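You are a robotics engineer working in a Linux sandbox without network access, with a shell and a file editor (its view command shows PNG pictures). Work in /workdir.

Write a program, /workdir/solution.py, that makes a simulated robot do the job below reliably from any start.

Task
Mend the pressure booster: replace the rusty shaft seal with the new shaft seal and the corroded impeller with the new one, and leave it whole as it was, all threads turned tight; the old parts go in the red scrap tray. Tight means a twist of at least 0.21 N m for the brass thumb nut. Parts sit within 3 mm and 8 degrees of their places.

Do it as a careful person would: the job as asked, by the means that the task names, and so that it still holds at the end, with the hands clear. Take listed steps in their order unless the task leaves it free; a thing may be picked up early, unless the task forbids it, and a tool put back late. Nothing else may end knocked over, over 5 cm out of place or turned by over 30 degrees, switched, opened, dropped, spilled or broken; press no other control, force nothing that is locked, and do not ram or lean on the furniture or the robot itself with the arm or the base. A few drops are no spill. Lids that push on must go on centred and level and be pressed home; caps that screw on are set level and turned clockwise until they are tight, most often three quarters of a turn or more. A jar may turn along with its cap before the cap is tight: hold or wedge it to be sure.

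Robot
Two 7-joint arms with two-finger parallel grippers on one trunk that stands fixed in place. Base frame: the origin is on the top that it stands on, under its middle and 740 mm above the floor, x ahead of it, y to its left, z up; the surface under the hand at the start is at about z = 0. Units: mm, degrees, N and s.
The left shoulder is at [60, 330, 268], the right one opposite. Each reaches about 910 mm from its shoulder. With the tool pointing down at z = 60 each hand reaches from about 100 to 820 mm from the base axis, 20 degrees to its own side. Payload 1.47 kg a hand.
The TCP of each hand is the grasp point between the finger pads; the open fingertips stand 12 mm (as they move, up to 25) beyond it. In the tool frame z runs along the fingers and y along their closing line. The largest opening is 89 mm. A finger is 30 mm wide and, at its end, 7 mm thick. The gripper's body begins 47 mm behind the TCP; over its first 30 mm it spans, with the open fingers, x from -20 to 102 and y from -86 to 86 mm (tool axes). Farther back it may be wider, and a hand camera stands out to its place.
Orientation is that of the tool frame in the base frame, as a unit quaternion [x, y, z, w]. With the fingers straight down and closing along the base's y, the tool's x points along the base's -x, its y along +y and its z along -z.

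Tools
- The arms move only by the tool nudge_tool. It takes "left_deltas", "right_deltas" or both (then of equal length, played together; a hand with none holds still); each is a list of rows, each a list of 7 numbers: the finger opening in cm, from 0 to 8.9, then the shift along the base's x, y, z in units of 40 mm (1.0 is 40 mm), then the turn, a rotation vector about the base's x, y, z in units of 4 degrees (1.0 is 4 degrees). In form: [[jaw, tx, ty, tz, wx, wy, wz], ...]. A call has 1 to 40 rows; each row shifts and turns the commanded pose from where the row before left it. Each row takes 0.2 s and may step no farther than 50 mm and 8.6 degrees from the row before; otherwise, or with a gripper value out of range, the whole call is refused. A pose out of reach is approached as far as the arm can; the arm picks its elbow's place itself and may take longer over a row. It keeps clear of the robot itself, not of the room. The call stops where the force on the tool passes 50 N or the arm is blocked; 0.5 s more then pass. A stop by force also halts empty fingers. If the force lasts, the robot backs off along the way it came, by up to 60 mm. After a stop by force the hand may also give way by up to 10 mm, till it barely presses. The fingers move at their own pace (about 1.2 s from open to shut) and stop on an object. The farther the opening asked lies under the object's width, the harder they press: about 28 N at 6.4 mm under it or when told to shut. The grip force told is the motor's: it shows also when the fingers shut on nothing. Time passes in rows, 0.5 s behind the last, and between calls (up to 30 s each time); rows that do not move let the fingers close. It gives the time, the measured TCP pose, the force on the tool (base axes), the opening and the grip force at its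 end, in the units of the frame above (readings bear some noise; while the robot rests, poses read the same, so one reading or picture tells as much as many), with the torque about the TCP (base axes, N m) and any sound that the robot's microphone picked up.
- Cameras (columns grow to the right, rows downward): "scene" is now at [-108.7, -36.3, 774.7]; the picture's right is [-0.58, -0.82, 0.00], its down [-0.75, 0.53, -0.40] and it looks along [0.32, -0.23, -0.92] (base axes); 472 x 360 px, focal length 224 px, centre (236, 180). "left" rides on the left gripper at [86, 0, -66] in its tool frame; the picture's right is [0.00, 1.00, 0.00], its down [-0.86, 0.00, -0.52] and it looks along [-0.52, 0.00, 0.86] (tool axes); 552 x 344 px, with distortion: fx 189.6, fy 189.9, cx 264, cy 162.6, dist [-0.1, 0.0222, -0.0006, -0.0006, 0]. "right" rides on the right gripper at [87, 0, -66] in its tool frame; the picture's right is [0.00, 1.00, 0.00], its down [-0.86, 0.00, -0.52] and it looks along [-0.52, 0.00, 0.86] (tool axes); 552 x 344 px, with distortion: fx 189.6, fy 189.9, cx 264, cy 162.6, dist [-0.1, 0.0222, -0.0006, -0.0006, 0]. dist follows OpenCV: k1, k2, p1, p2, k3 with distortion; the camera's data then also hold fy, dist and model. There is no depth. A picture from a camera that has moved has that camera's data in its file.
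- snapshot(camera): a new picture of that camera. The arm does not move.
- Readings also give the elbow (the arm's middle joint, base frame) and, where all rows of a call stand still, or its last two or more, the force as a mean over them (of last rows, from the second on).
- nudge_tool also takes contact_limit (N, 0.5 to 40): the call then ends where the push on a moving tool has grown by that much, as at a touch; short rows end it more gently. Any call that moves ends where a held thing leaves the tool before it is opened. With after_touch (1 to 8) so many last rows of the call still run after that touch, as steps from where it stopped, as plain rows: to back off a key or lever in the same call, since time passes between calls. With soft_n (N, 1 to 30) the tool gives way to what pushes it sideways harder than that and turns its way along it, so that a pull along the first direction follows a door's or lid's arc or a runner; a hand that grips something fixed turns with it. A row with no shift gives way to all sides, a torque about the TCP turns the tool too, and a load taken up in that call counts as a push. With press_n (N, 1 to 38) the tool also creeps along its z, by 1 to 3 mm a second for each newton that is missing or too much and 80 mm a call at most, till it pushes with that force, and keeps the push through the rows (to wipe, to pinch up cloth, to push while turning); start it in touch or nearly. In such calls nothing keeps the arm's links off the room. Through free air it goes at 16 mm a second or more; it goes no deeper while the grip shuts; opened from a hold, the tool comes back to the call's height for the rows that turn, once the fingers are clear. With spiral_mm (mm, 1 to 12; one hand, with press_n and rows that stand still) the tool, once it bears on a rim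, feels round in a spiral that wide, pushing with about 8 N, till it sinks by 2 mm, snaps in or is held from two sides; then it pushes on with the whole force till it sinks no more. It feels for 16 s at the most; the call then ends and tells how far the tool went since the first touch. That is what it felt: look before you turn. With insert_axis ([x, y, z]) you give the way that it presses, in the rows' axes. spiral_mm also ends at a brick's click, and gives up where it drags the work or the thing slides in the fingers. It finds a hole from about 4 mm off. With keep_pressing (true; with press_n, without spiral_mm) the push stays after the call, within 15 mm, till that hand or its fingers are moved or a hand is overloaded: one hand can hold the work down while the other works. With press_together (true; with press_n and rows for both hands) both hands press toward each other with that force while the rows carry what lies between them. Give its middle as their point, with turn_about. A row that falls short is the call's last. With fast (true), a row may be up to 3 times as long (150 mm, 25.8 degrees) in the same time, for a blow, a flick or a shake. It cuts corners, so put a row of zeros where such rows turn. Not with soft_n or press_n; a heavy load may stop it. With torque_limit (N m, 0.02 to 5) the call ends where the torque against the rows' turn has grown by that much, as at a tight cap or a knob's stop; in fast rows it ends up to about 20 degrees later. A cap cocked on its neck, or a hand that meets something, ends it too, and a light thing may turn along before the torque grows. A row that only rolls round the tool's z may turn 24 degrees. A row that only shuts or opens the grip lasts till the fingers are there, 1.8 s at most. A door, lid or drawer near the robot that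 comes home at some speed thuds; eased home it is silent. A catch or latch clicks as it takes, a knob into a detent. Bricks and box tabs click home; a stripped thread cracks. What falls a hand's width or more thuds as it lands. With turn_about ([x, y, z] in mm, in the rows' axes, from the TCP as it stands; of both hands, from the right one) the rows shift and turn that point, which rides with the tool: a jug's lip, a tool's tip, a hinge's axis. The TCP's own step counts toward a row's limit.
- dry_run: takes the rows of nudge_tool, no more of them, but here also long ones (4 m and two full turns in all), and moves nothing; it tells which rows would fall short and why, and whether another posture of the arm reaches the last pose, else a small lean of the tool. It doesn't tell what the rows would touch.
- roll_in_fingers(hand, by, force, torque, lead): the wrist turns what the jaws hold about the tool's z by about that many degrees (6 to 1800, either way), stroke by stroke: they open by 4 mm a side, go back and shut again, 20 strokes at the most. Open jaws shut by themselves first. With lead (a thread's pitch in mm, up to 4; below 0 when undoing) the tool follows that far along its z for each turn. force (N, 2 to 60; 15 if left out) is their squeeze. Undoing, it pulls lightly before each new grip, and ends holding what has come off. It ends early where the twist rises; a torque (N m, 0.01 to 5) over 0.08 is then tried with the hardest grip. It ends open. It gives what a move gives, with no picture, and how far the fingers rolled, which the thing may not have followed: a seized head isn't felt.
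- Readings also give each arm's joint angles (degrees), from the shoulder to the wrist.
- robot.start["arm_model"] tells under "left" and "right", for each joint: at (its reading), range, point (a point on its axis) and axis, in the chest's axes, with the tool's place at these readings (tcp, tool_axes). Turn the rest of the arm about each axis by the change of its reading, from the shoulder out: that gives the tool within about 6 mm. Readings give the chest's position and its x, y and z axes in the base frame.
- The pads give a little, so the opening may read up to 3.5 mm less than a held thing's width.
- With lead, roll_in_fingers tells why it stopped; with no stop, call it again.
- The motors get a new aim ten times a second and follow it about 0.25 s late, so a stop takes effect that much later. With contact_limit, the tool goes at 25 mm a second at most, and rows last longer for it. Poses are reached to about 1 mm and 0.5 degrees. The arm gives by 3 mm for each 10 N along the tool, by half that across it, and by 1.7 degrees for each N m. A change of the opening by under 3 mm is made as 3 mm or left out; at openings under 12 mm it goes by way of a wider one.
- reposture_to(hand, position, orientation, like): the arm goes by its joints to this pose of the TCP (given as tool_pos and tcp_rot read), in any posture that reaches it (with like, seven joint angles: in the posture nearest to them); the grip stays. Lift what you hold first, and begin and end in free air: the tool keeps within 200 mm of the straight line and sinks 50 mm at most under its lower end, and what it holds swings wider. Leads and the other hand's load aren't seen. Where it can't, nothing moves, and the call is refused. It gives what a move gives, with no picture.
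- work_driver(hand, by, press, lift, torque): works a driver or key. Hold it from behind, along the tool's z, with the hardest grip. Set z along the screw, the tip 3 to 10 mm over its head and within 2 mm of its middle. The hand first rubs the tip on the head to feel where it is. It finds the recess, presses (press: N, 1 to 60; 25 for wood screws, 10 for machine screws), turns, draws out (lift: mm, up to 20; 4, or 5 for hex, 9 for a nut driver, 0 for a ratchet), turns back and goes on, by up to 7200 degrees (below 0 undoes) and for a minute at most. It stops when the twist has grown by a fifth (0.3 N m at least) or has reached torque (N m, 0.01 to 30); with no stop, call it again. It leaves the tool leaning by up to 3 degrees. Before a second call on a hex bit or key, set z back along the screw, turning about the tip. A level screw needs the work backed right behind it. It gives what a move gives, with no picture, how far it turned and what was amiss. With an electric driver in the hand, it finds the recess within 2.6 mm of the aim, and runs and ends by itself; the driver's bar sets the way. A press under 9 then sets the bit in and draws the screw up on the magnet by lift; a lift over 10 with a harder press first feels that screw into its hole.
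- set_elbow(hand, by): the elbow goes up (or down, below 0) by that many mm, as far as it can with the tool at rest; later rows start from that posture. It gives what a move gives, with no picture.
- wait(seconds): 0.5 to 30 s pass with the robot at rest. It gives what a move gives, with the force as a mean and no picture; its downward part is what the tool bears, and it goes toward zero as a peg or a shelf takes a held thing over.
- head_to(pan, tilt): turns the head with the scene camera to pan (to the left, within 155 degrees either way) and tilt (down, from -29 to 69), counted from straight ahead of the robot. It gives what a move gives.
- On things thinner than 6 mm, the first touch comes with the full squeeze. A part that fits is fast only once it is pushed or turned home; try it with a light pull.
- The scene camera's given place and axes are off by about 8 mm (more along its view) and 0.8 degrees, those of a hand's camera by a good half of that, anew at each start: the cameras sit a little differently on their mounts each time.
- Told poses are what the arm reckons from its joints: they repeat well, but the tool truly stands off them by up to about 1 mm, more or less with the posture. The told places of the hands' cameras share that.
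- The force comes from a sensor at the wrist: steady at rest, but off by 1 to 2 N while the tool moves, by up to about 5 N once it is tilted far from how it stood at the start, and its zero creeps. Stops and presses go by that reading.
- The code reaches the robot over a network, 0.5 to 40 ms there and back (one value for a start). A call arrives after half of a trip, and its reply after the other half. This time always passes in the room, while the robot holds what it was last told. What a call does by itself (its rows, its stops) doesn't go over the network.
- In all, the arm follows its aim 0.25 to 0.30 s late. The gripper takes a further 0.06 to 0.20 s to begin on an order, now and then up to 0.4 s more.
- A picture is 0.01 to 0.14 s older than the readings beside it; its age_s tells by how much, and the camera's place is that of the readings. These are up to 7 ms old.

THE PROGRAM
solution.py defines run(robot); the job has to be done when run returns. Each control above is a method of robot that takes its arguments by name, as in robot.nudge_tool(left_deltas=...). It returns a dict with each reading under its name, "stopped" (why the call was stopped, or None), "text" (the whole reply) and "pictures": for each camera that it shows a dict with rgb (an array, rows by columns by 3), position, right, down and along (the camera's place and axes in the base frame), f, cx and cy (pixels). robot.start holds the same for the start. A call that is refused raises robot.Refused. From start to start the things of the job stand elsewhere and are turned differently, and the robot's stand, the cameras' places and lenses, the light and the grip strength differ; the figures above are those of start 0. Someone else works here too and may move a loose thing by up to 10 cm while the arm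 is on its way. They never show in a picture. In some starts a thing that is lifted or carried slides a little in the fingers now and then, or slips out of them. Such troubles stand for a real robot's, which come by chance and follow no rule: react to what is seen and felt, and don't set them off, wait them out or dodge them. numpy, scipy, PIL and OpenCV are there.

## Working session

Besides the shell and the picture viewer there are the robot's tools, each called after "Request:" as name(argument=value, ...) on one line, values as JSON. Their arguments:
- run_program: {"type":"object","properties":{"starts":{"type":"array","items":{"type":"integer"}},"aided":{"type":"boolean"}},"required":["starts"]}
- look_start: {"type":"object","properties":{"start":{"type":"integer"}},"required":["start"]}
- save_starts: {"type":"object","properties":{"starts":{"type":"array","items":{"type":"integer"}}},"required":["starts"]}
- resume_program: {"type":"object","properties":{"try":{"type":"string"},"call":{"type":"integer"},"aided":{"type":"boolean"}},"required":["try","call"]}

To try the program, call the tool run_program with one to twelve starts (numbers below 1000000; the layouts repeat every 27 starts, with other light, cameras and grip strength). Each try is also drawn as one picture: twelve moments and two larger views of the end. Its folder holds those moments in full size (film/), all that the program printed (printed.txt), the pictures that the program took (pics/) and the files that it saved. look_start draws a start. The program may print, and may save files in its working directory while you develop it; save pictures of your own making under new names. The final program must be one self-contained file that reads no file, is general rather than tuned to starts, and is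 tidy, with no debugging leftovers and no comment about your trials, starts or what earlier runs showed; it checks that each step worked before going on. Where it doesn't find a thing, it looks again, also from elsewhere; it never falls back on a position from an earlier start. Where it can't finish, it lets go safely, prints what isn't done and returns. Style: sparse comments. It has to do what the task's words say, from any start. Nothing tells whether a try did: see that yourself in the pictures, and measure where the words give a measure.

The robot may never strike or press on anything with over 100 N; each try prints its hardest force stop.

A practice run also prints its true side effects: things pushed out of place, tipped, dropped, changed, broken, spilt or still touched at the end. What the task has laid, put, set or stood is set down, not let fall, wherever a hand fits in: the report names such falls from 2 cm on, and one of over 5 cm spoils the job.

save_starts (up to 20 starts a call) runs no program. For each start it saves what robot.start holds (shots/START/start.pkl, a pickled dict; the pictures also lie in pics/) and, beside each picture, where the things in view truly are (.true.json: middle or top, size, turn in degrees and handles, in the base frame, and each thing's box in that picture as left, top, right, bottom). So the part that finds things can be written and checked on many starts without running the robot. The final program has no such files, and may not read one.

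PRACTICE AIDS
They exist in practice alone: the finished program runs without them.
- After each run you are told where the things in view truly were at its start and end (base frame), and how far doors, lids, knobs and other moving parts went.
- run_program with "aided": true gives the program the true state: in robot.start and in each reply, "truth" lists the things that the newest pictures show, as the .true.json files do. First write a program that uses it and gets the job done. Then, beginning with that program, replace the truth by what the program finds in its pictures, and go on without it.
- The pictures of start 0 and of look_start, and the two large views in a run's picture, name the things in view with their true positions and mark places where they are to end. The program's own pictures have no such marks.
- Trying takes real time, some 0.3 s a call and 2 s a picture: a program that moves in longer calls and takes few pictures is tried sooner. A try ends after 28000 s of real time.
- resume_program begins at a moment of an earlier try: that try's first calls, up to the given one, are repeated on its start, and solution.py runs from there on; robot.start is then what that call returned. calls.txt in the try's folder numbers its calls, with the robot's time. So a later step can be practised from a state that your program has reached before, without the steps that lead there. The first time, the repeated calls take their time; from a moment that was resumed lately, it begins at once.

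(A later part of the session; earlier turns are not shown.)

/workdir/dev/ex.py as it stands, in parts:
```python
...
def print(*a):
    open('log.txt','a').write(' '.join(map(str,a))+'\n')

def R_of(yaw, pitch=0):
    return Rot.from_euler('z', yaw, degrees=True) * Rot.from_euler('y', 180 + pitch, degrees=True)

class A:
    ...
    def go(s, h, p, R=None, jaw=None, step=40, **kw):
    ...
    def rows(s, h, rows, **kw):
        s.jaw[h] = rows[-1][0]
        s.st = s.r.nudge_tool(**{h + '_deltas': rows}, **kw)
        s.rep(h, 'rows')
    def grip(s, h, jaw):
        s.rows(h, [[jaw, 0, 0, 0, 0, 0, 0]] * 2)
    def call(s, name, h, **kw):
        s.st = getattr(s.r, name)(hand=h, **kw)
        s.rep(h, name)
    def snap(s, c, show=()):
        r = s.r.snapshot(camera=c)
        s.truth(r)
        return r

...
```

```bash
cd /workdir; cat dev/ex.py; cat dev/kin.py; cat mont.py; cat summ.py; cat solution.py | tail -80
```

```text
import numpy as np, cv2
from scipy.spatial.transform import Rotation as Rot

def print(*a):
    open('log.txt','a').write(' '.join(map(str,a))+'\n')

def R_of(yaw, pitch=0):
    return Rot.from_euler('z', yaw, degrees=True) * Rot.from_euler('y', 180 + pitch, degrees=True)

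class A:
    def __init__(s, robot):
        s.seen = set(); s.r = robot; s.st = robot.start
        s.jaw = {h: s.st[h + '_finger_gap'] / 10 for h in ('left', 'right')}
    def rep(s, h, tag=''):
        st = s.st
        extra = [l for l in st['text'].split('\n') if not l.startswith(('t:', 'left_', 'right_', 'chest', 'head', 'left joints allow', 'right joints allow', 'stops so'))]
        print(tag, st['t'], st[h+'_tool_pos'], 'F', st[h+'_force'], 'T', st[h+'_torque'], 'gap', st[h+'_finger_gap'], st[h+'_gripper_force'], 'q', np.round(st[h+'_joint angles']).astype(int).tolist(), extra)
        s.truth(st)
    def truth(s, r):
        for t in r.get('truth', []):
            if any(k in t['name'] for k in ('float', 'strip', 'leaflet', 'scrap')): continue
            line = ' '.join(str(v) for k, v in t.items() if k not in ('box','size')).replace('.0','')
            if line not in s.seen: print('      ', line); s.seen.add(line)
    def go(s, h, p, R=None, jaw=None, step=40, **kw):
        if jaw is not None: s.jaw[h] = jaw
        p0 = np.array(s.st[h + '_tool_pos']); R0 = Rot.from_quat(s.st[h + '_tcp_rot'])
        if R is None: R = R0
        d = np.array(p, float) - p0; w = (R * R0.inv()).as_rotvec(degrees=True)
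        n = int(max(1, np.ceil(np.linalg.norm(d) / step), np.ceil(np.linalg.norm(w) / 8)))
        rows = [[s.jaw[h], *(d / n / 40), *(w / n / 4)]] * n
        s.st = s.r.nudge_tool(**{h + '_deltas': rows}, **kw)
        s.rep(h, 'go')
    def rows(s, h, rows, **kw):
        s.jaw[h] = rows[-1][0]
        s.st = s.r.nudge_tool(**{h + '_deltas': rows}, **kw)
        s.rep(h, 'rows')
    def grip(s, h, jaw):
        s.rows(h, [[jaw, 0, 0, 0, 0, 0, 0]] * 2)
    def call(s, name, h, **kw):
        s.st = getattr(s.r, name)(hand=h, **kw)
        s.rep(h, name)
    def snap(s, c, show=()):
        r = s.r.snapshot(camera=c)
        s.truth(r)
        return r

def undo(a, h, x, y, az):
    a.go(h, [x, y, 240], R_of(az+180), jaw=3.8)
    a.go(h, [x, y, 240], R_of(az+180-135))
    a.go(h, [x, y, 191.5])
    a.go(h, [x, y, 191.5])
    for s in range(9):
        dz = 1.25*22.5/360/40
        rows = [[2.0,0,0,0,0,0,0]] + [[2.0,0,0,dz,0,0,22.5/4]]*(12 if s < 8 else 6)
        if s < 8: rows += [[3.6,0,0,0,0,0,0]] + [[3.6,0,0,0,0,0,-22.5/4]]*12
        a.rows(h, rows)
    p = a.st[h+'_tool_pos']
    a.go(h, [p[0], p[1], p[2]+20], step=2, contact_limit=6)
    a.go(h, [p[0], p[1], 260])

def put(a, h, x, y, z, R):
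    a.go(h, [x, y, 260], R)
    a.go(h, [x, y, z+8], R)
    a.go(h, [x, y, z-5], R, step=1, contact_limit=3)
    a.grip(h, 4.5)
    a.go(h, [x, y, 260], R)

import re, time
def dry(a, h, poses, jaw=3.6):
    p0 = np.array(a.st[h + '_tool_pos']); R0 = Rot.from_quat(a.st[h + '_tcp_rot'])
    rows = []
    for p, R in poses:
        p = np.array(p, float)
        rows.append([jaw, *((p - p0) / 40), *((R * R0.inv()).as_rotvec(degrees=True) / 4)]); p0, R0 = p, R
    return a.r.dry_run(**{h + '_deltas': rows})['text']
import numpy as np, pickle
from scipy.spatial.transform import Rotation as Rot
def R_of(yaw, pitch=0):
    return Rot.from_euler('z', yaw, degrees=True) * Rot.from_euler('y', 180 + pitch, degrees=True)
class Arm:
    def __init__(s, m, chest=(0,0,268)):
        s.at=np.array(m['at']); s.pt=np.array(m['point'])+chest; s.ax=np.array(m['axis']); s.ax/=np.linalg.norm(s.ax,axis=1)[:,None]
        s.tcp=np.array(m['tcp'])+chest; s.R=np.array(m['tool_axes']).T; s.rng=np.array(m['range'])
    def fk(s,q):
        R=np.eye(3);t=np.zeros(3);P=[];A=[]
        for i in range(7):
            P.append(R@s.pt[i]+t);A.append(R@s.ax[i])
            r=Rot.from_rotvec(s.ax[i]*np.radians(q[i]-s.at[i])).as_matrix()
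            t=t+R@(s.pt[i]-r@s.pt[i]);R=R@r
        return R@s.tcp+t,R@s.R,np.array(P),np.array(A)
    def step(s,q,p,R,W=np.ones(7)):
        for _ in range(8):
            p0,R0,P,A=s.fk(q)
            J=np.vstack([np.cross(A,p0-P).T/1000,A.T])*W
            e=np.r_[(p-p0)/1000,Rot.from_matrix(R@R0.T).as_rotvec()]
            q=q+W*np.degrees(J.T@np.linalg.solve(J@J.T+1e-6*np.eye(6),e))
        return q
    def track(s,q,p,R,n=30,**k):
        p0,R0,_,_=s.fk(q); w=Rot.from_matrix(R@R0.T).as_rotvec()
        for i in range(1,n+1): q=s.step(np.array(q,float),p0+(np.array(p)-p0)*i/n,Rot.from_rotvec(w*i/n).as_matrix()@R0,**k)
        return q
d=pickle.load(open('/workdir/shots/0/start.pkl','rb'))
L=Arm(d['arm_model']['left']);Rr=Arm(d['arm_model']['right'])
if __name__=='__main__':
    np.set_printoptions(precision=1,suppress=True,linewidth=150)
    for a in (L,Rr):
        p,R,P,A=a.fk(np.zeros(7)); print(p,R.round(3).tolist());print(np.c_[P,A])
    seq=[([329.8, 60.6, 330.0],R_of(10),[66.1, -20.2, -17.8, 119.4, -5.7, 79.8, -119.5]),([345.0, 134.0, 260.2],R_of(10,-15),[59.0, -34.4, -14.6, 144.2, -23.6, 63.1, -114.0]),
     ([395.5, 135.7, 230.1],R_of(10,-15),[57.8, -25.1, -20.7, 142.3, -24.7, 53.7, -118.3]),([409.8, 35.4, 229.6],R_of(10,-15),[62.2, -8.7, -16.4, 128.5, -18.7, 52.6, -113.6]),([349.8, 34.6, 130.5],R_of(10,-10),[63.0, -5.6, -14.2, 142.1, -16.3, 39.0, -109.0])]
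    q=L.at
    for p,R,qq in seq:
        print(L.track(q,p,R.as_matrix()),qq, L.fk(qq)[0]-p);q=qq
    q=[46, -16, 33, 129, 10, 65, -8]; print(L.track(q,[120,-65,240],R_of(99-135).as_matrix()),[62, -15, 18, 129, 5, 65, -139])
    print(L.fk([49.0, -49.2, -14.9, 157.2, -35.3, 57.7, -117.5])[2:])
import sys,glob,cv2,numpy as np,os
# mont.py out cols scale rot files...
out,cols,sc,rot=sys.argv[1],int(sys.argv[2]),float(sys.argv[3]),int(sys.argv[4])
ims=[]
for f in sys.argv[5:]:
    im=cv2.imread(f)
    if rot: im=im[::-1,::-1].copy()
    im=cv2.resize(im,None,fx=sc,fy=sc,interpolation=cv2.INTER_CUBIC if sc>1 else cv2.INTER_AREA)
    cv2.putText(im,os.path.basename(f)[:-4],(5,18),0,0.55,(0,255,255),2)
    ims.append(im)
H=max(i.shape[0] for i in ims);W=max(i.shape[1] for i in ims)
ims=[cv2.copyMakeBorder(i,0,H-i.shape[0],0,W-i.shape[1],0) for i in ims]
while len(ims)%cols: ims.append(ims[0]*0)
cv2.imwrite(out,np.vstack([np.hstack(ims[i:i+cols]) for i in range(0,len(ims),cols)]))
import json,pickle
for s in range(27):
    d=pickle.load(open(f'shots/{s}/start.pkl','rb'))
    t=json.load(open(f'shots/{s}/pics/000_scene.true.json'))['things']
    print('==',s,d['left_tool_pos'],d['right_tool_pos'],d['head pan, tilt'],d['chest position'])
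    for x in t:
        print('   ',x['name'],x.get('centre',x.get('top')),x['size'],x['yaw'],x.get('foot_top_z'), {k:v for k,v in x.items() if k not in('name','centre','top','size','yaw','foot_top_z','box','tilt')} or '')
class A:
    def __init__(s, robot):
        s.seen = set(); s.r = robot; s.st = robot.start
        s.jaw = {h: s.st[h + '_finger_gap'] / 10 for h in ('left', 'right')}
    def rep(s, h, tag=''):
        st = s.st
        extra = [l for l in st['text'].split('\n') if not l.startswith(('t:', 'left_', 'right_', 'chest', 'head', 'left joints allow', 'right joints allow', 'stops so'))]
        print(tag, st['t'], st[h+'_tool_pos'], 'F', st[h+'_force'], 'T', st[h+'_torque'], 'gap', st[h+'_finger_gap'], st[h+'_gripper_force'], 'q', np.round(st[h+'_joint angles']).astype(int).tolist(), extra)
        s.truth(st)
    def truth(s, r):
        for t in r.get('truth', []):
            if any(k in t['name'] for k in ('float', 'strip', 'leaflet', 'scrap')): continue
            line = ' '.join(str(v) for k, v in t.items() if k not in ('box','size')).replace('.0','')
            if line not in s.seen: print('      ', line); s.seen.add(line)
    def go(s, h, p, R=None, jaw=None, step=40, **kw):
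        if jaw is not None: s.jaw[h] = jaw
        p0 = np.array(s.st[h + '_tool_pos']); R0 = Rot.from_quat(s.st[h + '_tcp_rot'])
        if R is None: R = R0
        d = np.array(p, float) - p0; w = (R * R0.inv()).as_rotvec(degrees=True)
        n = int(max(1, np.ceil(np.linalg.norm(d) / step), np.ceil(np.linalg.norm(w) / 8)))
        rows = [[s.jaw[h], *(d / n / 40), *(w / n / 4)]] * n
        s.st = s.r.nudge_tool(**{h + '_deltas': rows}, **kw)
        s.rep(h, 'go')
    def rows(s, h, rows, **kw):
        s.jaw[h] = rows[-1][0]
        s.st = s.r.nudge_tool(**{h + '_deltas': rows}, **kw)
        s.rep(h, 'rows')
    def grip(s, h, jaw):
        s.rows(h, [[jaw, 0, 0, 0, 0, 0, 0]] * 2)
    def call(s, name, h, **kw):
        s.st = getattr(s.r, name)(hand=h, **kw)
        s.rep(h, name)
    def snap(s, c, show=()):
        r = s.r.snapshot(camera=c)
        s.truth(r)
        return r

def undo(a, h, x, y, az):
    a.go(h, [x, y, 240], R_of(az+180), jaw=3.8)
    a.go(h, [x, y, 240], R_of(az+180-135))
    a.go(h, [x, y, 191.5])
    a.go(h, [x, y, 191.5])
    for s in range(9):
        dz = 1.25*22.5/360/40
        rows = [[2.0,0,0,0,0,0,0]] + [[2.0,0,0,dz,0,0,22.5/4]]*(12 if s < 8 else 6)
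        if s < 8: rows += [[3.6,0,0,0,0,0,0]] + [[3.6,0,0,0,0,0,-22.5/4]]*12
        a.rows(h, rows)
    p = a.st[h+'_tool_pos']
    a.go(h, [p[0], p[1], p[2]+20], step=2, contact_limit=6)
    a.go(h, [p[0], p[1], 260])

def put(a, h, x, y, z, R):
    a.go(h, [x, y, 260], R)
    a.go(h, [x, y, z+8], R)
    a.go(h, [x, y, z-5], R, step=1, contact_limit=3)
    a.grip(h, 4.5)
    a.go(h, [x, y, 260], R)

import re, time
def dry(a, h, poses, jaw=3.6):
    p0 = np.array(a.st[h + '_tool_pos']); R0 = Rot.from_quat(a.st[h + '_tcp_rot'])
    rows = []
    for p, R in poses:
        p = np.array(p, float)
        rows.append([jaw, *((p - p0) / 40), *((R * R0.inv()).as_rotvec(degrees=True) / 4)]); p0, R0 = p, R
    return a.r.dry_run(**{h + '_deltas': rows})['text']
def run(robot):
    a = A(robot); h = 'right'; a.jaw[h] = 0
    dz = -1.25*15/360/40
    a.rows(h, [[0,0,0,-0.6/40,0,0,0]])
    for s in range(11):
        a.rows(h, [[0,0,0,dz,0,0,-15/4]]*18, torque_limit=0.12)
        if a.st['stopped']: break
        a.rows(h, [[3.6,0,0,0,0,0,0]] + [[3.6,0,0,0,0,0,22.5/4]]*12 + [[0,0,0,0,0,0,0]])
    a.rows(h, [[0]*7]*3)
    for k in range(12):
        a.rows(h, [[0,0,0,0,0,0,-3/4]] + [[0]*7]*2)
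        if a.st[h+'_torque'][2] > 0.6: break
    a.grip(h, 3.6)
    a.snap(h)
```

View /workdir/start0/pics/000_scene.png

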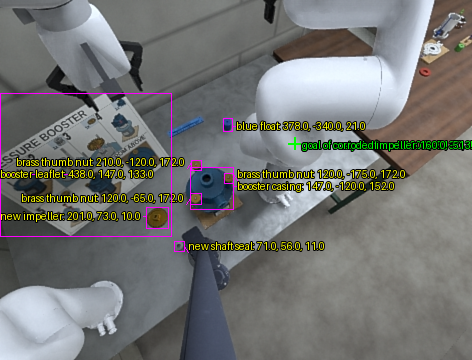

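```bash
cd /workdir; python3 summ.py | cut -c1-170 | head -60; for r in runs/*; do echo $r $(ls $r/pics 2>/dev/null | grep png | wc -l); done
```

```text
== 0 [318.5, -34.2, 417.7] [331.9, -495.9, 424.3] [-35.3, 66.7] [-0.0, 0.1, 268.0]
    new shaft seal [71.0, 56.0, 11.0] [28.0, 27.0, 22.0] 44.0 [0.0, 22.0] 
    new impeller [201.0, 73.0, 10.0] [72.0, 72.0, 20.0] 143.0 [0.0, 20.0] 
    booster casing [147.0, -120.0, 152.0] [133.0, 150.0, 80.0] -90.0 [112.0, 192.0] 
    brass thumb nut [210.0, -120.0, 172.0] [28.0, 28.0, 15.0] -90.0 [164.0, 179.0] 
    brass thumb nut [120.0, -65.0, 172.0] [28.0, 28.0, 15.0] -90.0 [164.0, 179.0] 
    brass thumb nut [120.0, -175.0, 172.0] [28.0, 28.0, 15.0] -90.0 [164.0, 179.0] 
    pump scrap [160.0, -513.0, 4.0] [114.0, 164.0] -91.0 None 
    booster leaflet [438.0, 147.0, 133.0] [420.0, 193.0, 265.0] -81.0 [0.0, 265.0] 
    blue float [378.0, -340.0, 21.0] [36.0, 36.0, 42.0] -79.0 [0.0, 42.0] 
    grey nozzle strip [378.0, -620.0, 8.0] [156.0, 28.0, 15.0] -76.0 [0.0, 15.0] 
== 1 [385.3, -70.6, 364.9] [345.6, -458.2, 406.1] [-30.9, 65.9] [-0.1, 0.0, 268.0]
    new shaft seal [228.0, 27.0, 11.0] [28.0, 27.0, 22.0] -150.0 [0.0, 22.0] 
    new impeller [176.0, 145.0, 10.0] [72.0, 72.0, 20.0] 157.0 [0.0, 20.0] 
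    booster casing [147.0, -120.0, 152.0] [133.0, 150.0, 80.0] -90.0 [112.0, 192.0] 
    brass thumb nut [210.0, -120.0, 172.0] [28.0, 28.0, 15.0] -90.0 [164.0, 179.0] 
    brass thumb nut [120.0, -65.0, 172.0] [28.0, 28.0, 15.0] -90.0 [164.0, 179.0] 
    brass thumb nut [120.0, -175.0, 172.0] [28.0, 28.0, 15.0] -90.0 [164.0, 179.0] 
    booster leaflet [443.0, 161.0, 133.0] [420.0, 193.0, 265.0] -93.0 [0.0, 265.0] 
    blue nozzle strip [478.0, -200.0, 8.0] [156.0, 28.0, 15.0] -92.0 [0.0, 15.0] 
    blue float [378.0, -340.0, 21.0] [36.0, 36.0, 42.0] -79.0 [0.0, 42.0] 
    grey nozzle strip [378.0, -620.0, 8.0] [156.0, 28.0, 15.0] -76.0 [0.0, 15.0] 
== 2 [378.4, 470.5, 374.0] [319.1, 28.0, 416.6] [8.8, 68.2] [-0.1, 0.0, 268.0]
    new shaft seal [271.0, 332.0, 11.0] [28.0, 27.0, 22.0] -15.0 [0.0, 22.0] 
    new impeller [152.0, 24.0, 10.0] [72.0, 72.0, 20.0] 147.0 [0.0, 20.0] 
    booster casing [147.0, 180.0, 152.0] [133.0, 150.0, 80.0] -90.0 [112.0, 192.0] 
    brass thumb nut [210.0, 180.0, 172.0] [28.0, 28.0, 15.0] -90.0 [164.0, 179.0] 
    brass thumb nut [120.0, 235.0, 172.0] [28.0, 28.0, 15.0] -90.0 [164.0, 179.0] 
    brass thumb nut [120.0, 125.0, 172.0] [28.0, 28.0, 15.0] -90.0 [164.0, 179.0] 
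    pump scrap [200.0, -203.0, 4.0] [114.0, 164.0] -101.0 None 
    booster leaflet [455.0, 421.0, 133.0] [420.0, 193.0, 265.0] -91.0 [0.0, 265.0] 
    blue float [378.0, -40.0, 21.0] [36.0, 36.0, 42.0] -79.0 [0.0, 42.0] 
    blue nozzle strip [478.0, 100.0, 8.0] [156.0, 28.0, 15.0] -92.0 [0.0, 15.0] 
== 3 [387.5, 494.5, 426.6] [316.8, 46.9, 386.1] [29.7, 71.6] [0.2, -0.1, 268.1]
    new shaft seal [259.0, -124.0, 11.0] [28.0, 27.0, 22.0] -175.0 [0.0, 22.0] 
    new impeller [103.0, -147.0, 10.0] [72.0, 72.0, 20.0] 134.0 [0.0, 20.0] 
    booster casing [103.0, 170.0, 152.0] [133.0, 150.0, 80.0] 90.0 [112.0, 192.0] 
    brass thumb nut [40.0, 170.0, 172.0] [28.0, 28.0, 15.0] 90.0 [164.0, 179.0] 
    brass thumb nut [130.0, 115.0, 172.0] [28.0, 28.0, 15.0] 90.0 [164.0, 179.0] 
    brass thumb nut [130.0, 225.0, 172.0] [28.0, 28.0, 15.0] 90.0 [164.0, 179.0] 
    pump scrap [11.0, 494.0, 4.0] [114.0, 164.0] 88.0 None 
== 4 [372.1, 483.3, 458.4] [391.1, 18.8, 403.4] [32.6, 67.2] [0.1, 0.1, 267.9]
    new shaft seal [126.0, -145.0, 11.0] [28.0, 27.0, 22.0] 91.0 [0.0, 22.0] 
    new impeller [136.0, -60.0, 10.0] [72.0, 72.0, 20.0] 30.0 [0.0, 20.0] 
    booster casing [153.0, 120.0, 152.0] [133.0, 150.0, 80.0] 90.0 [112.0, 192.0] 
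    brass thumb nut [90.0, 120.0, 172.0] [28.0, 28.0, 15.0] 90.0 [164.0, 179.0] 
    brass thumb nut [180.0, 65.0, 172.0] [28.0, 28.0, 15.0] 90.0 [164.0, 179.0] 
    brass thumb nut [180.0, 175.0, 172.0] [28.0, 28.0, 15.0] 90.0 [164.0, 179.0] 
    pump scrap [241.0, 492.0, 4.0] [114.0, 164.0] 121.0 None 
== 5 [397.4, 514.1, 368.3] [391.9, 1.7, 429.5] [6.4, 63.4] [-0.1, 0.1, 267.9]
    new impeller [274.0, 341.0, 10.0] [72.0, 72.0, 20.0] -9.0 [0.0, 20.0] 
    booster casing [147.0, 180.0, 152.0] [133.0, 150.0, 80.0] -90.0 [112.0, 192.0] 
    brass thumb nut [210.0, 180.0, 172.0] [28.0, 28.0, 15.0] -90.0 [164.0, 179.0] 
    brass thumb nut [120.0, 235.0, 172.0] [28.0, 28.0, 15.0] -90.0 [164.0, 179.0] 
    brass thumb nut [120.0, 125.0, 172.0] [28.0, 28.0, 15.0] -90.0 [164.0, 179.0] 
    pump scrap [208.0, -179.0, 4.0] [114.0, 164.0] -93.0 None 
    booster leaflet [466.0, 413.0, 133.0] [420.0, 193.0, 265.0] -89.0 [0.0, 265.0] 
    blue float [378.0, -40.0, 21.0] [36.0, 36.0, 42.0] -79.0 [0.0, 42.0] 
    blue nozzle strip [478.0, 100.0, 8.0] [156.0, 28.0, 15.0] -92.0 [0.0, 15.0] 
== 6 [315.7, -54.7, 379.6] [327.0, -329.7, 379.7] [-27.4, 68.8] [0.1, -0.2, 267.8]
runs/003_start0 4
runs/004_start0 16
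runs/005_start0 14
runs/006_start0 11
runs/007_start0 7
runs/008_start0 2
runs/009_start0 4
runs/010_start0 0
runs/011_start0 3
runs/012_start0 11
runs/013_start0 5
runs/014_start0 12
runs/015_start0 7
runs/016_start0 7
runs/017_start0 9
runs/018_start0 2
```

```bash
cd /workdir; cat > dev/lay.py <<'E'
import json,pickle
def lay(s):
    d={}
    for c in ('scene','left','right'):
        try: t=json.load(open(f'/workdir/shots/{s}/pics/000_{c}.true.json'))['things']
        except Exception: continue
        for x in t:
            p=x.get('centre',x.get('top'))
            if 'nut' in x['name']: d.setdefault('nuts',set()).add(tuple(p[:2]))
            else: d[x['name']]=(*p[:2],x['yaw'])
    return d
if __name__=='__main__':
  for s in range(27):
    d=lay(s); st=pickle.load(open(f'/workdir/shots/{s}/start.pkl','rb'))
    f=lambda k:','.join(str(int(v)) for v in d[k]) if k in d else '?'
    print(s,'pump',f('booster casing'),'seal',f('new shaft seal'),'imp',f('new impeller'),'tray',f('pump scrap'),'leaf',f('booster leaflet'),'L',[int(v) for v in st['left_tool_pos']],'R',[int(v) for v in st['right_tool_pos']])
E
python3 dev/lay.py; python3 mont.py v/a.png 3 1 1 runs/005_start0/pics/*_{left,right}.png
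```

```text
0 pump 147,-120,-90 seal 71,56,44 imp 201,73,143 tray 160,-513,-91 leaf 438,147,-81 L [318, -34, 417] R [331, -495, 424]
1 pump 147,-120,-90 seal 228,27,-150 imp 176,145,157 tray ? leaf 443,161,-93 L [385, -70, 364] R [345, -458, 406]
2 pump 147,180,-90 seal 271,332,-15 imp 152,24,147 tray 200,-203,-101 leaf 455,421,-91 L [378, 470, 374] R [319, 28, 416]
3 pump 103,170,90 seal 259,-124,-175 imp 103,-147,134 tray 11,494,88 leaf ? L [387, 494, 426] R [316, 46, 386]
4 pump 153,120,90 seal 126,-145,91 imp 136,-60,30 tray 241,492,121 leaf ? L [372, 483, 458] R [391, 18, 403]
5 pump 147,180,-90 seal ? imp 274,341,-9 tray 208,-179,-93 leaf 466,413,-89 L [397, 514, 368] R [391, 1, 429]
6 pump 147,-120,-90 seal 121,44,-18 imp 4,166,146 tray 176,-480,-84 leaf 328,238,-95 L [315, -54, 379] R [327, -329, 379]
7 pump 97,-170,-90 seal 219,-92,-173 imp 108,12,-1 tray 50,-569,-104 leaf 377,84,-92 L [319, -23, 465] R [336, -498, 412]
8 pump 147,80,-90 seal 275,150,-173 imp 240,325,-26 tray 178,-149,-78 leaf 443,337,-95 L [258, 292, 467] R [389, -43, 452]
9 pump 147,180,-90 seal 111,24,146 imp 218,412,73 tray 220,-205,-89 leaf 432,448,-74 L [371, 394, 372] R [391, 9, 390]
10 pump 147,-120,-90 seal ? imp 185,225,136 tray ? leaf 415,142,-79 L [316, -49, 379] R [355, -446, 366]
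11 pump 97,-170,-90 seal 270,-84,-178 imp 79,91,10 tray 23,-500,-59 leaf 422,76,-83 L [391, -11, 417] R [368, -512, 391]
12 pump 97,-170,-90 seal 231,-159,-76 imp 126,21,-40 tray 17,-528,-121 leaf 427,71,-83 L [319, -29, 376] R [376, -492, 440]
13 pump 147,-120,-90 seal 265,-6,75 imp 187,125,-143 tray 50,-514,-101 leaf 406,139,-89 L [319, -18, 448] R [383, -414, 436]
14 pump 147,-120,-90 seal 236,17,133 imp 78,152,142 tray ? leaf 421,157,-86 L [320, -7, 456] R [376, -389, 469]
15 pump 153,-80,90 seal 270,-75,172 imp 184,-273,67 tray 144,152,99 leaf ? L [391, 9, 394] R [305, -245, 467]
16 pump 97,-170,-90 seal 73,-57,-86 imp 179,31,-69 tray -8,-553,-82 leaf 386,64,-93 L [316, -47, 396] R [330, -439, 468]
17 pump 147,180,-90 seal 30,189,41 imp 254,325,-59 tray 218,-162,-118 leaf 451,416,-84 L [332, 441, 453] R [315, 58, 402]
18 pump 147,180,-90 seal 198,363,67 imp 293,111,-3 tray 231,-182,-77 leaf 360,529,-88 L [368, 537, 388] R [318, 33, 436]
19 pump 147,180,-90 seal 302,122,171 imp 172,384,177 tray 101,-183,-96 leaf 354,494,-83 L [361, 520, 362] R [386, 62, 340]
20 pump 147,-120,-90 seal 44,198,150 imp 226,49,-32 tray 187,-495,-108 leaf 445,170,-97 L [319, -21, 456] R [347, -439, 439]
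21 pump 147,-120,-90 seal 166,42,34 imp 318,-207,-174 tray 177,-523,-122 leaf 435,139,-75 L [315, -55, 415] R [289, -418, 404]
22 pump 97,-170,-90 seal 91,49,-37 imp 206,-58,106 tray 27,-545,-70 leaf 427,70,-95 L [314, -62, 400] R [375, -473, 446]
23 pump 147,180,-90 seal 217,296,81 imp ? tray 192,-95,-95 leaf 470,435,-91 L [397, 505, 439] R [384, 69, 339]
24 pump 153,-180,90 seal 113,-44,129 imp 271,-312,-12 tray 226,178,74 leaf ? L [391, -11, 374] R [341, -384, 461]
25 pump 147,-120,-90 seal 110,28,-35 imp 3,123,167 tray 137,-476,-97 leaf 393,152,-85 L [319, -25, 408] R [394, -452, 457]
26 pump 147,80,-90 seal 208,-30,-148 imp 293,220,-106 tray 189,-167,-115 leaf 468,327,-88 L [386, 254, 413] R [385, -70, 444]
```

View /workdir/v/a.png

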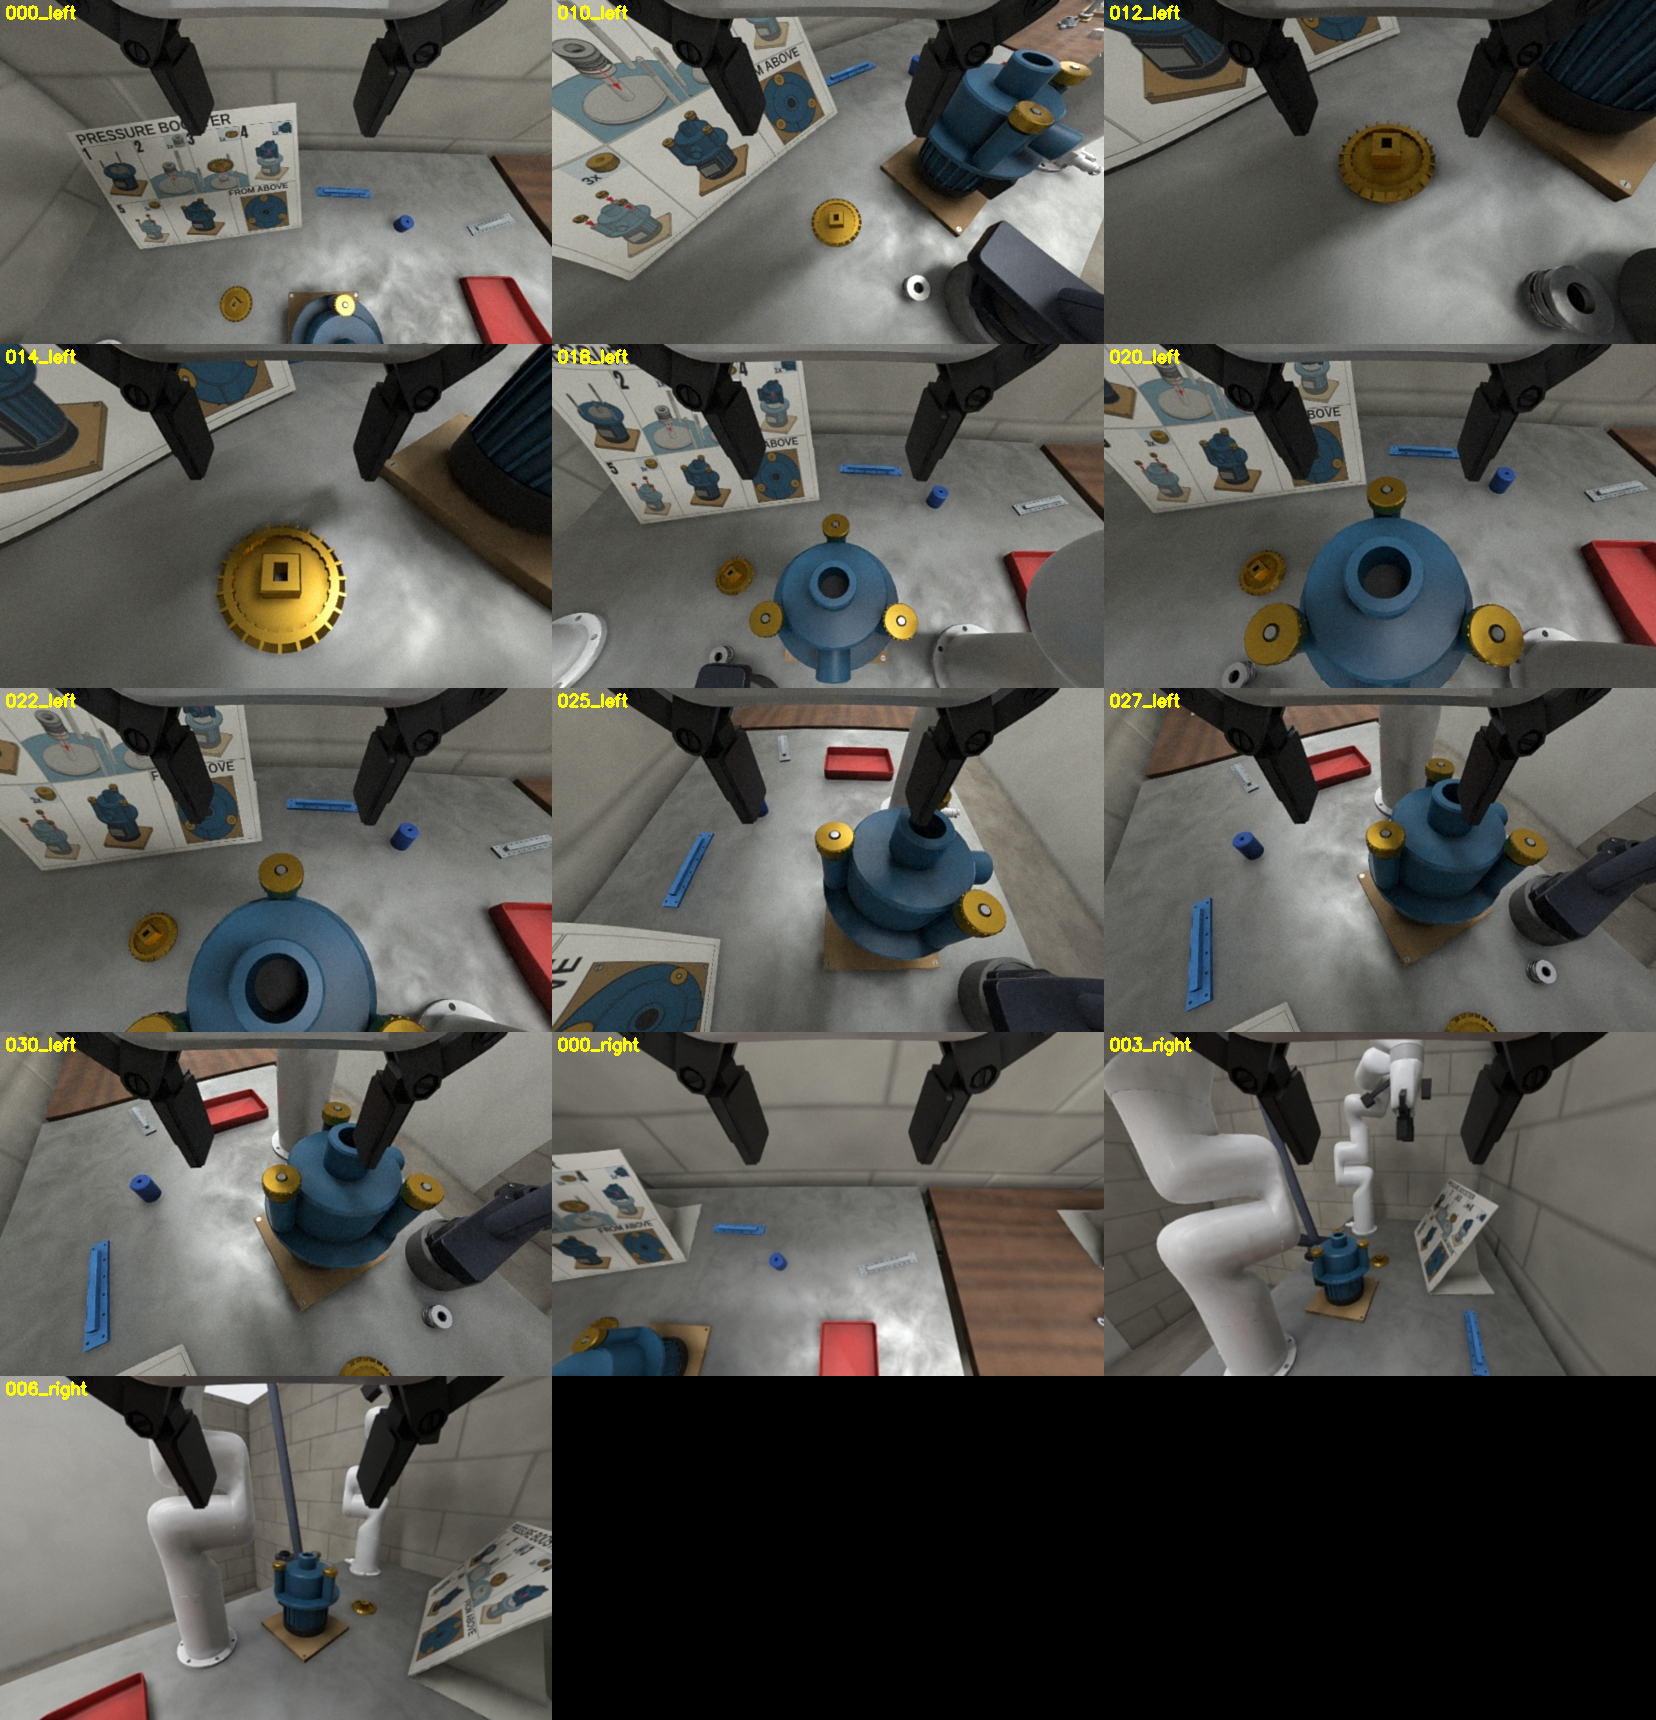

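```bash
cd /workdir; head -c 1500 runs/009_start0/log.txt; head -5 runs/009_start0/calls.txt | cut -c1-300; cat dev/ex.py > solution.py; cat >> solution.py <<'E'
def run(robot):
    a = A(robot); h = 'right'
    a.call('reposture_to', 'left', position=[420,200,450], orientation=R_of(160).as_quat().tolist(), like=[20,0,0,100,0,70,0])
    a.call('reposture_to', h, position=[260,-150,350], orientation=R_of(225).as_quat().tolist(), like=[45,-10,0,100,0,70,0])
    x,y=210,-120; az=54
    a.go(h, [x, y, 240], R_of(az+180), jaw=3.8)
    a.go(h, [x, y, 240], R_of(az+180-135))
    a.go(h, [x, y, 191.5]); a.go(h, [x, y, 191.5])
    a.rows(h, [[3.6]+[0]*6]*3)
    a.rows(h, [[0]*7]*3)
    for k in range(8):
        a.rows(h, [[0,0,0,0,0,0,3/4]] + [[0]*7]*2)
    dz = 1.25*22.5/360/40
    a.rows(h, [[0,0,0,dz,0,0,22.5/4]]*10)
    print('--- tighten')
    a.rows(h, [[0,0,0,-dz*15/22.5,0,0,-15/4]]*18, torque_limit=0.15)
    a.rows(h, [[0]*7]*3)
    a.rows(h, [[3.6]+[0]*6] + [[3.6,0,0,0,0,0,22.5/4]]*8 + [[3.6]+[0]*6]*2)
    a.rows(h, [[0]*7]*3)
    for k in range(25):
        a.rows(h, [[0,0,0,0,0,0,-3/4]] + [[0]*7]*2)
    a.grip(h, 3.6)
    a.go(h, [x, y, 260])
    a.snap(h)
E
```

```text
go 248.1 [209.9, -119.5, 260.1] F [0.1, 0.3, -0.4] T [-0.04, 0.01, 0.0] gap 27.6 22.2 q [39, 0, 32, 112, 0, 69, 112] []
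       new shaft seal [71, 56, 11] 44 0 [0, 22]
       new impeller [201, 73, 10] 143 0 [0, 20]
       booster casing [147, -120, 152] -90 0 [112, 192]
       brass thumb nut [210, -120, 238] -58 0 [230, 245]
       brass thumb nut [120, -65, 172] -90 0 [164, 179]
       brass thumb nut [120, -175, 172] -90 0 [164, 179]
go 249.9 [300.6, -131.2, 261.0] F [-0.1, 0.3, 0.0] T [-0.04, -0.03, 0.01] gap 27.6 20.9 q [35, 10, 30, 101, -5, 70, 66] []
       brass thumb nut [301, -132, 239] -98 0 [231, 246]
go 251.7 [298.7, -129.5, 37.0] F [-0.1, 0.2, -0.3] T [-0.04, -0.02, 0.0] gap 27.6 21.5 q [40, 28, 24, 117, -18, 38, 75] []
       brass thumb nut [299, -130, 15] -98 0 [7, 22]
go 254.5 [300.4, -129.3, 29.8] F [0.1, 0.1, 0.5] T [0.0, -0.03, 0.01] gap 27.6 21.9 q [40, 29, 23, 117, -18, 38, 75] ["stopped in row 12 (left hand): the force on the tool changed by as much as was asked; the commanded pose now lies on the row's line, as far along as the tool got"]
       brass thumb nut [300, -130, 8] -98 0 [0, 15]
rows 255.9 [300.5, -129.4, 29.7] F [0.1, 0.1, 0.3] T [-0.01, 0.0, 0.01] gap 45.0 0.1 q [40, 29, 23, 116, -18, 38, 75] []
go 257.7 [299.5, -129.7, 260.7] F [-0.1, 0.4, 0.0] T [-0.06, -0.05, 0.0] gap 45.0 0.1 q [35, 9, 29, 102, -5, 70, 66] []
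go 260.5 [120.2, -65.2, 238.9] F [0.2, 0.3, 0.0] T [-0.03, 0.0, -0.01] gap 38.1 0.1 q [46, -16, 33, 129, 10, 65, -8] []
go 2641 3.2 s nudge_tool
2 6.2 s nudge_tool
3 8.2 s nudge_tool
4 11.1 s nudge_tool
5 13.2 s nudge_tool
```

Request:
run_program(starts=[0], aided=true)

```text
start 0: the program ran to its end; ended at 74 s after 49 calls; force stops 0; side effects: none; picture: runs/019_start0/film.png
truly, at the start (base frame, mm): new shaft seal middle [71.0, 56.0, 11.0], turned 44.0 degrees; new impeller middle [201.0, 73.0, 10.0], turned 143.0 degrees; booster casing middle [147.0, -120.0, 152.0], turned -90.0 degrees; brass thumb nut middle [210.0, -120.0, 172.0], turned -90.0 degrees; brass thumb nut middle [120.0, -65.0, 172.0], turned -90.0 degrees; brass thumb nut middle [120.0, -175.0, 172.0], turned -90.0 degrees; pump scrap top [160.0, -513.0, 4.0], turned -91.0 degrees; booster leaflet middle [438.0, 147.0, 133.0], turned -81.0 degrees; blue float middle [378.0, -340.0, 21.0], turned -79.0 degrees; grey nozzle strip middle [378.0, -620.0, 8.0], turned -76.0 degrees
truly, at the end (base frame, mm): new shaft seal middle [71.0, 56.0, 11.0], turned 44.0 degrees; new impeller middle [201.0, 73.0, 10.0], turned 143.0 degrees; booster casing middle [147.0, -120.0, 152.0], turned -90.0 degrees; brass thumb nut middle [210.0, -120.0, 172.0], turned -100.0 degrees; brass thumb nut middle [120.0, -65.0, 172.0], turned -90.0 degrees; brass thumb nut middle [120.0, -175.0, 172.0], turned -90.0 degrees; pump scrap top [160.0, -513.0, 4.0], turned -91.0 degrees; blue float middle [378.0, -340.0, 21.0], turned -79.0 degrees; booster leaflet middle [438.0, 147.0, 133.0], turned -81.0 degrees; blue nozzle strip middle [478.0, -200.0, 8.0], turned -92.0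 degrees
```

```bash
cd /workdir; cut -c1-175 runs/019_start0/log.txt | grep -v -e 'new ' -e casing | sed 's/ q \[[^]]*\]//'
```

```text
reposture_to 3.2 [420.0, 200.1, 450.6] F [0.2, 0.0, 0.2] T [-0.01, 0.03, 0.0] gap 88.7 0.0 []
       brass thumb nut [210, -120, 172] -90 0 [164, 179]
       brass thumb nut [120, -65, 172] -90 0 [164, 179]
       brass thumb nut [120, -175, 172] -90 0 [164, 179]
reposture_to 6.9 [260.1, -149.9, 350.4] F [0.2, -0.3, -0.2] T [0.05, 0.02, 0.0] gap 88.7 0.2 []
go 8.3 [210.0, -120.3, 239.5] F [0.2, -0.4, -0.2] T [0.05, 0.02, 0.0] gap 37.5 0.0 []
go 12.2 [210.2, -120.0, 239.3] F [-0.3, 0.0, 0.3] T [0.0, -0.05, 0.0] gap 37.5 0.1 []
go 13.2 [209.8, -120.6, 191.4] F [0.2, -0.4, -0.4] T [0.07, 0.03, 0.0] gap 37.5 0.0 []
go 14.0 [210.4, -119.8, 191.5] F [0.2, -0.2, -0.4] T [0.03, 0.03, 0.0] gap 37.5 0.0 []
rows 15.2 [210.3, -119.8, 191.5] F [0.1, -0.2, -0.3] T [0.02, 0.01, 0.0] gap 37.5 0.1 []
rows 16.9 [210.0, -119.3, 191.7] F [0.0, 0.2, 0.3] T [-0.03, -0.17, 0.0] gap 27.6 28.3 []
rows 18.1 [210.0, -119.2, 191.6] F [0.1, 0.1, 0.1] T [0.0, 0.0, -0.02] gap 27.3 28.1 []
rows 19.3 [210.0, -119.3, 191.5] F [-0.5, -0.2, 0.1] T [-0.01, -0.05, -0.02] gap 26.7 27.5 []
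rows 21.3 [210.0, -119.3, 191.3] F [0.8, 0.8, -2.3] T [0.04, -0.01, 0.1] gap 26.4 27.7 []
rows 22.4 [210.1, -119.7, 191.2] F [1.3, -1.0, -3.6] T [0.06, 0.06, -0.05] gap 26.0 28.2 []
rows 23.6 [210.2, -119.8, 191.3] F [-0.6, -1.0, -2.9] T [0.13, -0.14, -0.15] gap 26.0 27.8 []
       brass thumb nut [210, -120, 172] -89 0 [164, 179]
rows 24.8 [210.1, -119.9, 191.2] F [2.2, 2.1, -5.1] T [-0.03, 0.19, -0.18] gap 25.7 28.2 []
       brass thumb nut [210, -120, 172] -86 0 [164, 179]
rows 26.0 [210.1, -119.9, 191.2] F [2.2, 2.4, -5.4] T [-0.13, 0.21, -0.07] gap 25.7 28.6 []
       brass thumb nut [210, -120, 172] -83 0 [164, 179]
rows 27.1 [210.1, -119.9, 191.1] F [3.4, 2.7, -5.7] T [-0.08, 0.33, -0.03] gap 25.7 28.4 []
       brass thumb nut [210, -120, 172] -80 0 [164, 179]
rows 29.7 [210.5, -120.2, 191.6] F [-0.1, -5.5, -0.5] T [0.11, -0.04, -0.03] gap 25.7 27.7 []
       brass thumb nut [210, -120, 172] 145 0 [165, 180]
--- tighten
rows 33.7 [209.9, -119.3, 190.9] F [-2.5, -0.4, -0.1] T [0.11, -0.09, -0.29] gap 26.0 28.0 ['stopped in row 18 (right hand): the torque grew by
       brass thumb nut [210, -120, 172] -92 0 [164, 179]
rows 34.9 [209.9, -119.3, 190.8] F [0.1, 2.5, 0.0] T [-0.01, 0.28, -0.15] gap 26.0 27.7 []
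       brass thumb nut [210, -120, 172] -91 0 [164, 179]
rows 38.9 [210.3, -119.7, 189.7] F [-0.4, -0.5, 0.2] T [0.07, -0.07, 0.0] gap 36.0 0.0 []
rows 40.4 [210.1, -119.8, 189.6] F [0.0, 0.1, 0.3] T [-0.02, 0.02, -0.1] gap 26.0 27.9 []
rows 41.6 [210.0, -119.6, 189.6] F [0.5, 0.8, -0.2] T [-0.05, 0.08, 0.29] gap 26.0 27.9 []
rows 42.8 [210.1, -119.6, 189.6] F [0.4, -0.2, -0.1] T [0.05, 0.04, 0.33] gap 26.0 27.9 []
       brass thumb nut [210, -120, 172] -94 0 [164, 179]
rows 44.0 [210.1, -119.5, 189.6] F [0.1, -0.1, -0.1] T [0.08, 0.0, 0.47] gap 26.0 27.6 []
       brass thumb nut [210, -120, 172] -96 0 [164, 179]
rows 45.1 [210.0, -119.2, 189.6] F [0.4, 0.9, -0.1] T [0.0, -0.05, 0.3] gap 26.4 27.8 []
       brass thumb nut [210, -120, 172] -98 0 [164, 179]
rows 46.3 [210.1, -119.3, 189.5] F [0.1, -1.3, 0.4] T [0.14, 0.06, 0.3] gap 26.7 27.9 []
rows 47.5 [210.1, -119.2, 189.5] F [0.2, -0.3, -0.1] T [0.05, -0.09, 0.33] gap 27.3 27.8 []
rows 48.7 [210.3, -119.3, 189.5] F [2.6, 1.9, 0.0] T [0.08, -0.1, 0.35] gap 27.3 28.1 []
rows 49.9 [210.3, -119.5, 189.4] F [2.7, 2.0, 0.0] T [0.05, 0.13, 0.18] gap 27.6 27.7 []
       brass thumb nut [210, -120, 172] -99 0 [164, 179]
rows 51.8 [210.3, -119.8, 189.5] F [0.2, 0.0, 0.4] T [0.06, -0.07, 0.27] gap 27.6 27.9 []
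rows 53.0 [210.4, -119.8, 189.5] F [0.4, -0.6, -0.3] T [0.12, 0.1, 0.18] gap 27.9 27.7 []
rows 54.2 [210.4, -119.8, 189.6] F [0.7, -0.2, 0.1] T [0.04, 0.13, 0.06] gap 27.9 27.7 []
rows 55.4 [210.3, -119.8, 189.7] F [0.4, -0.7, 0.1] T [0.03, 0.08, 0.16] gap 27.6 27.6 []
rows 56.5 [210.0, -119.8, 189.9] F [-0.1, -1.2, 0.2] T [0.1, 0.13, 0.06] gap 27.6 27.8 []
rows 57.7 [210.0, -119.8, 190.0] F [0.1, -0.4, -0.1] T [0.04, -0.03, 0.06] gap 27.3 27.8 []
rows 58.9 [210.1, -119.8, 190.1] F [0.5, 0.1, 0.2] T [0.06, -0.03, 0.02] gap 27.3 27.7 []
rows 60.1 [210.0, -120.0, 190.2] F [-0.2, -1.1, -0.3] T [0.1, 0.1, -0.07] gap 26.7 27.8 []
rows 61.2 [210.0, -120.0, 190.2] F [-0.3, -0.8, 0.1] T [0.05, 0.1, -0.07] gap 26.0 27.8 []
rows 62.4 [210.0, -120.0, 190.3] F [0.6, -0.1, -0.4] T [0.08, 0.02, 0.3] gap 25.7 27.9 []
rows 63.6 [210.0, -120.0, 190.3] F [0.6, -0.9, -0.1] T [0.03, -0.06, 0.39] gap 26.0 27.9 []
rows 64.8 [210.0, -120.0, 190.3] F [0.2, -0.4, -0.3] T [0.02, -0.01, 0.3] gap 26.7 27.6 []
rows 65.9 [210.0, -120.1, 190.3] F [0.4, -0.3, -0.3] T [-0.01, 0.04, 0.34] gap 26.7 27.9 []
rows 67.1 [209.9, -120.0, 190.2] F [0.0, -0.2, -0.1] T [0.02, -0.15, 0.24] gap 27.3 27.9 []
       brass thumb nut [210, -120, 172] -100 0 [164, 179]
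rows 68.3 [209.9, -120.1, 190.2] F [0.7, 0.0, -0.2] T [0.07, 0.07, 0.28] gap 27.6 27.4 []
rows 69.5 [209.8, -120.2, 190.2] F [-0.2, -0.9, -0.1] T [0.23, 0.06, 0.22] gap 27.6 27.8 []
rows 70.6 [209.7, -120.2, 190.2] F [0.1, -0.9, -0.3] T [0.13, 0.06, 0.09] gap 27.9 28.2 []
rows 72.6 [210.0, -119.6, 189.7] F [-0.3, -0.4, -0.1] T [0.05, -0.06, -0.01] gap 35.6 0.1 []
go 73.6 [209.9, -120.6, 260.4] F [0.2, -0.9, 0.3] T [0.14, 0.03, 0.0] gap 35.6 0.1 []
```

```bash
cd /workdir
grep reposture runs/019_start0/log.txt; python3 mont.py v/a.png 3 1 1 $(ls runs/012_start0/pics/*_{left,right}.png | grep -v 000_); python3 mont.py v/b.png 3 1 1 $(ls runs/014_start0/pics/*_{left,right}.png runs/016_start0/pics/*_right.png runs/017_start0/pics/*_right.png 2>/dev/null| grep -v 000_)
```

```text
reposture_to 3.2 [420.0, 200.1, 450.6] F [0.2, 0.0, 0.2] T [-0.01, 0.03, 0.0] gap 88.7 0.0 q [20, -14, 0, 94, 0, 99, 0] []
reposture_to 6.9 [260.1, -149.9, 350.4] F [0.2, -0.3, -0.2] T [0.05, 0.02, 0.0] gap 88.7 0.2 q [29, -41, 8, 131, 5, 89, -10] []
```

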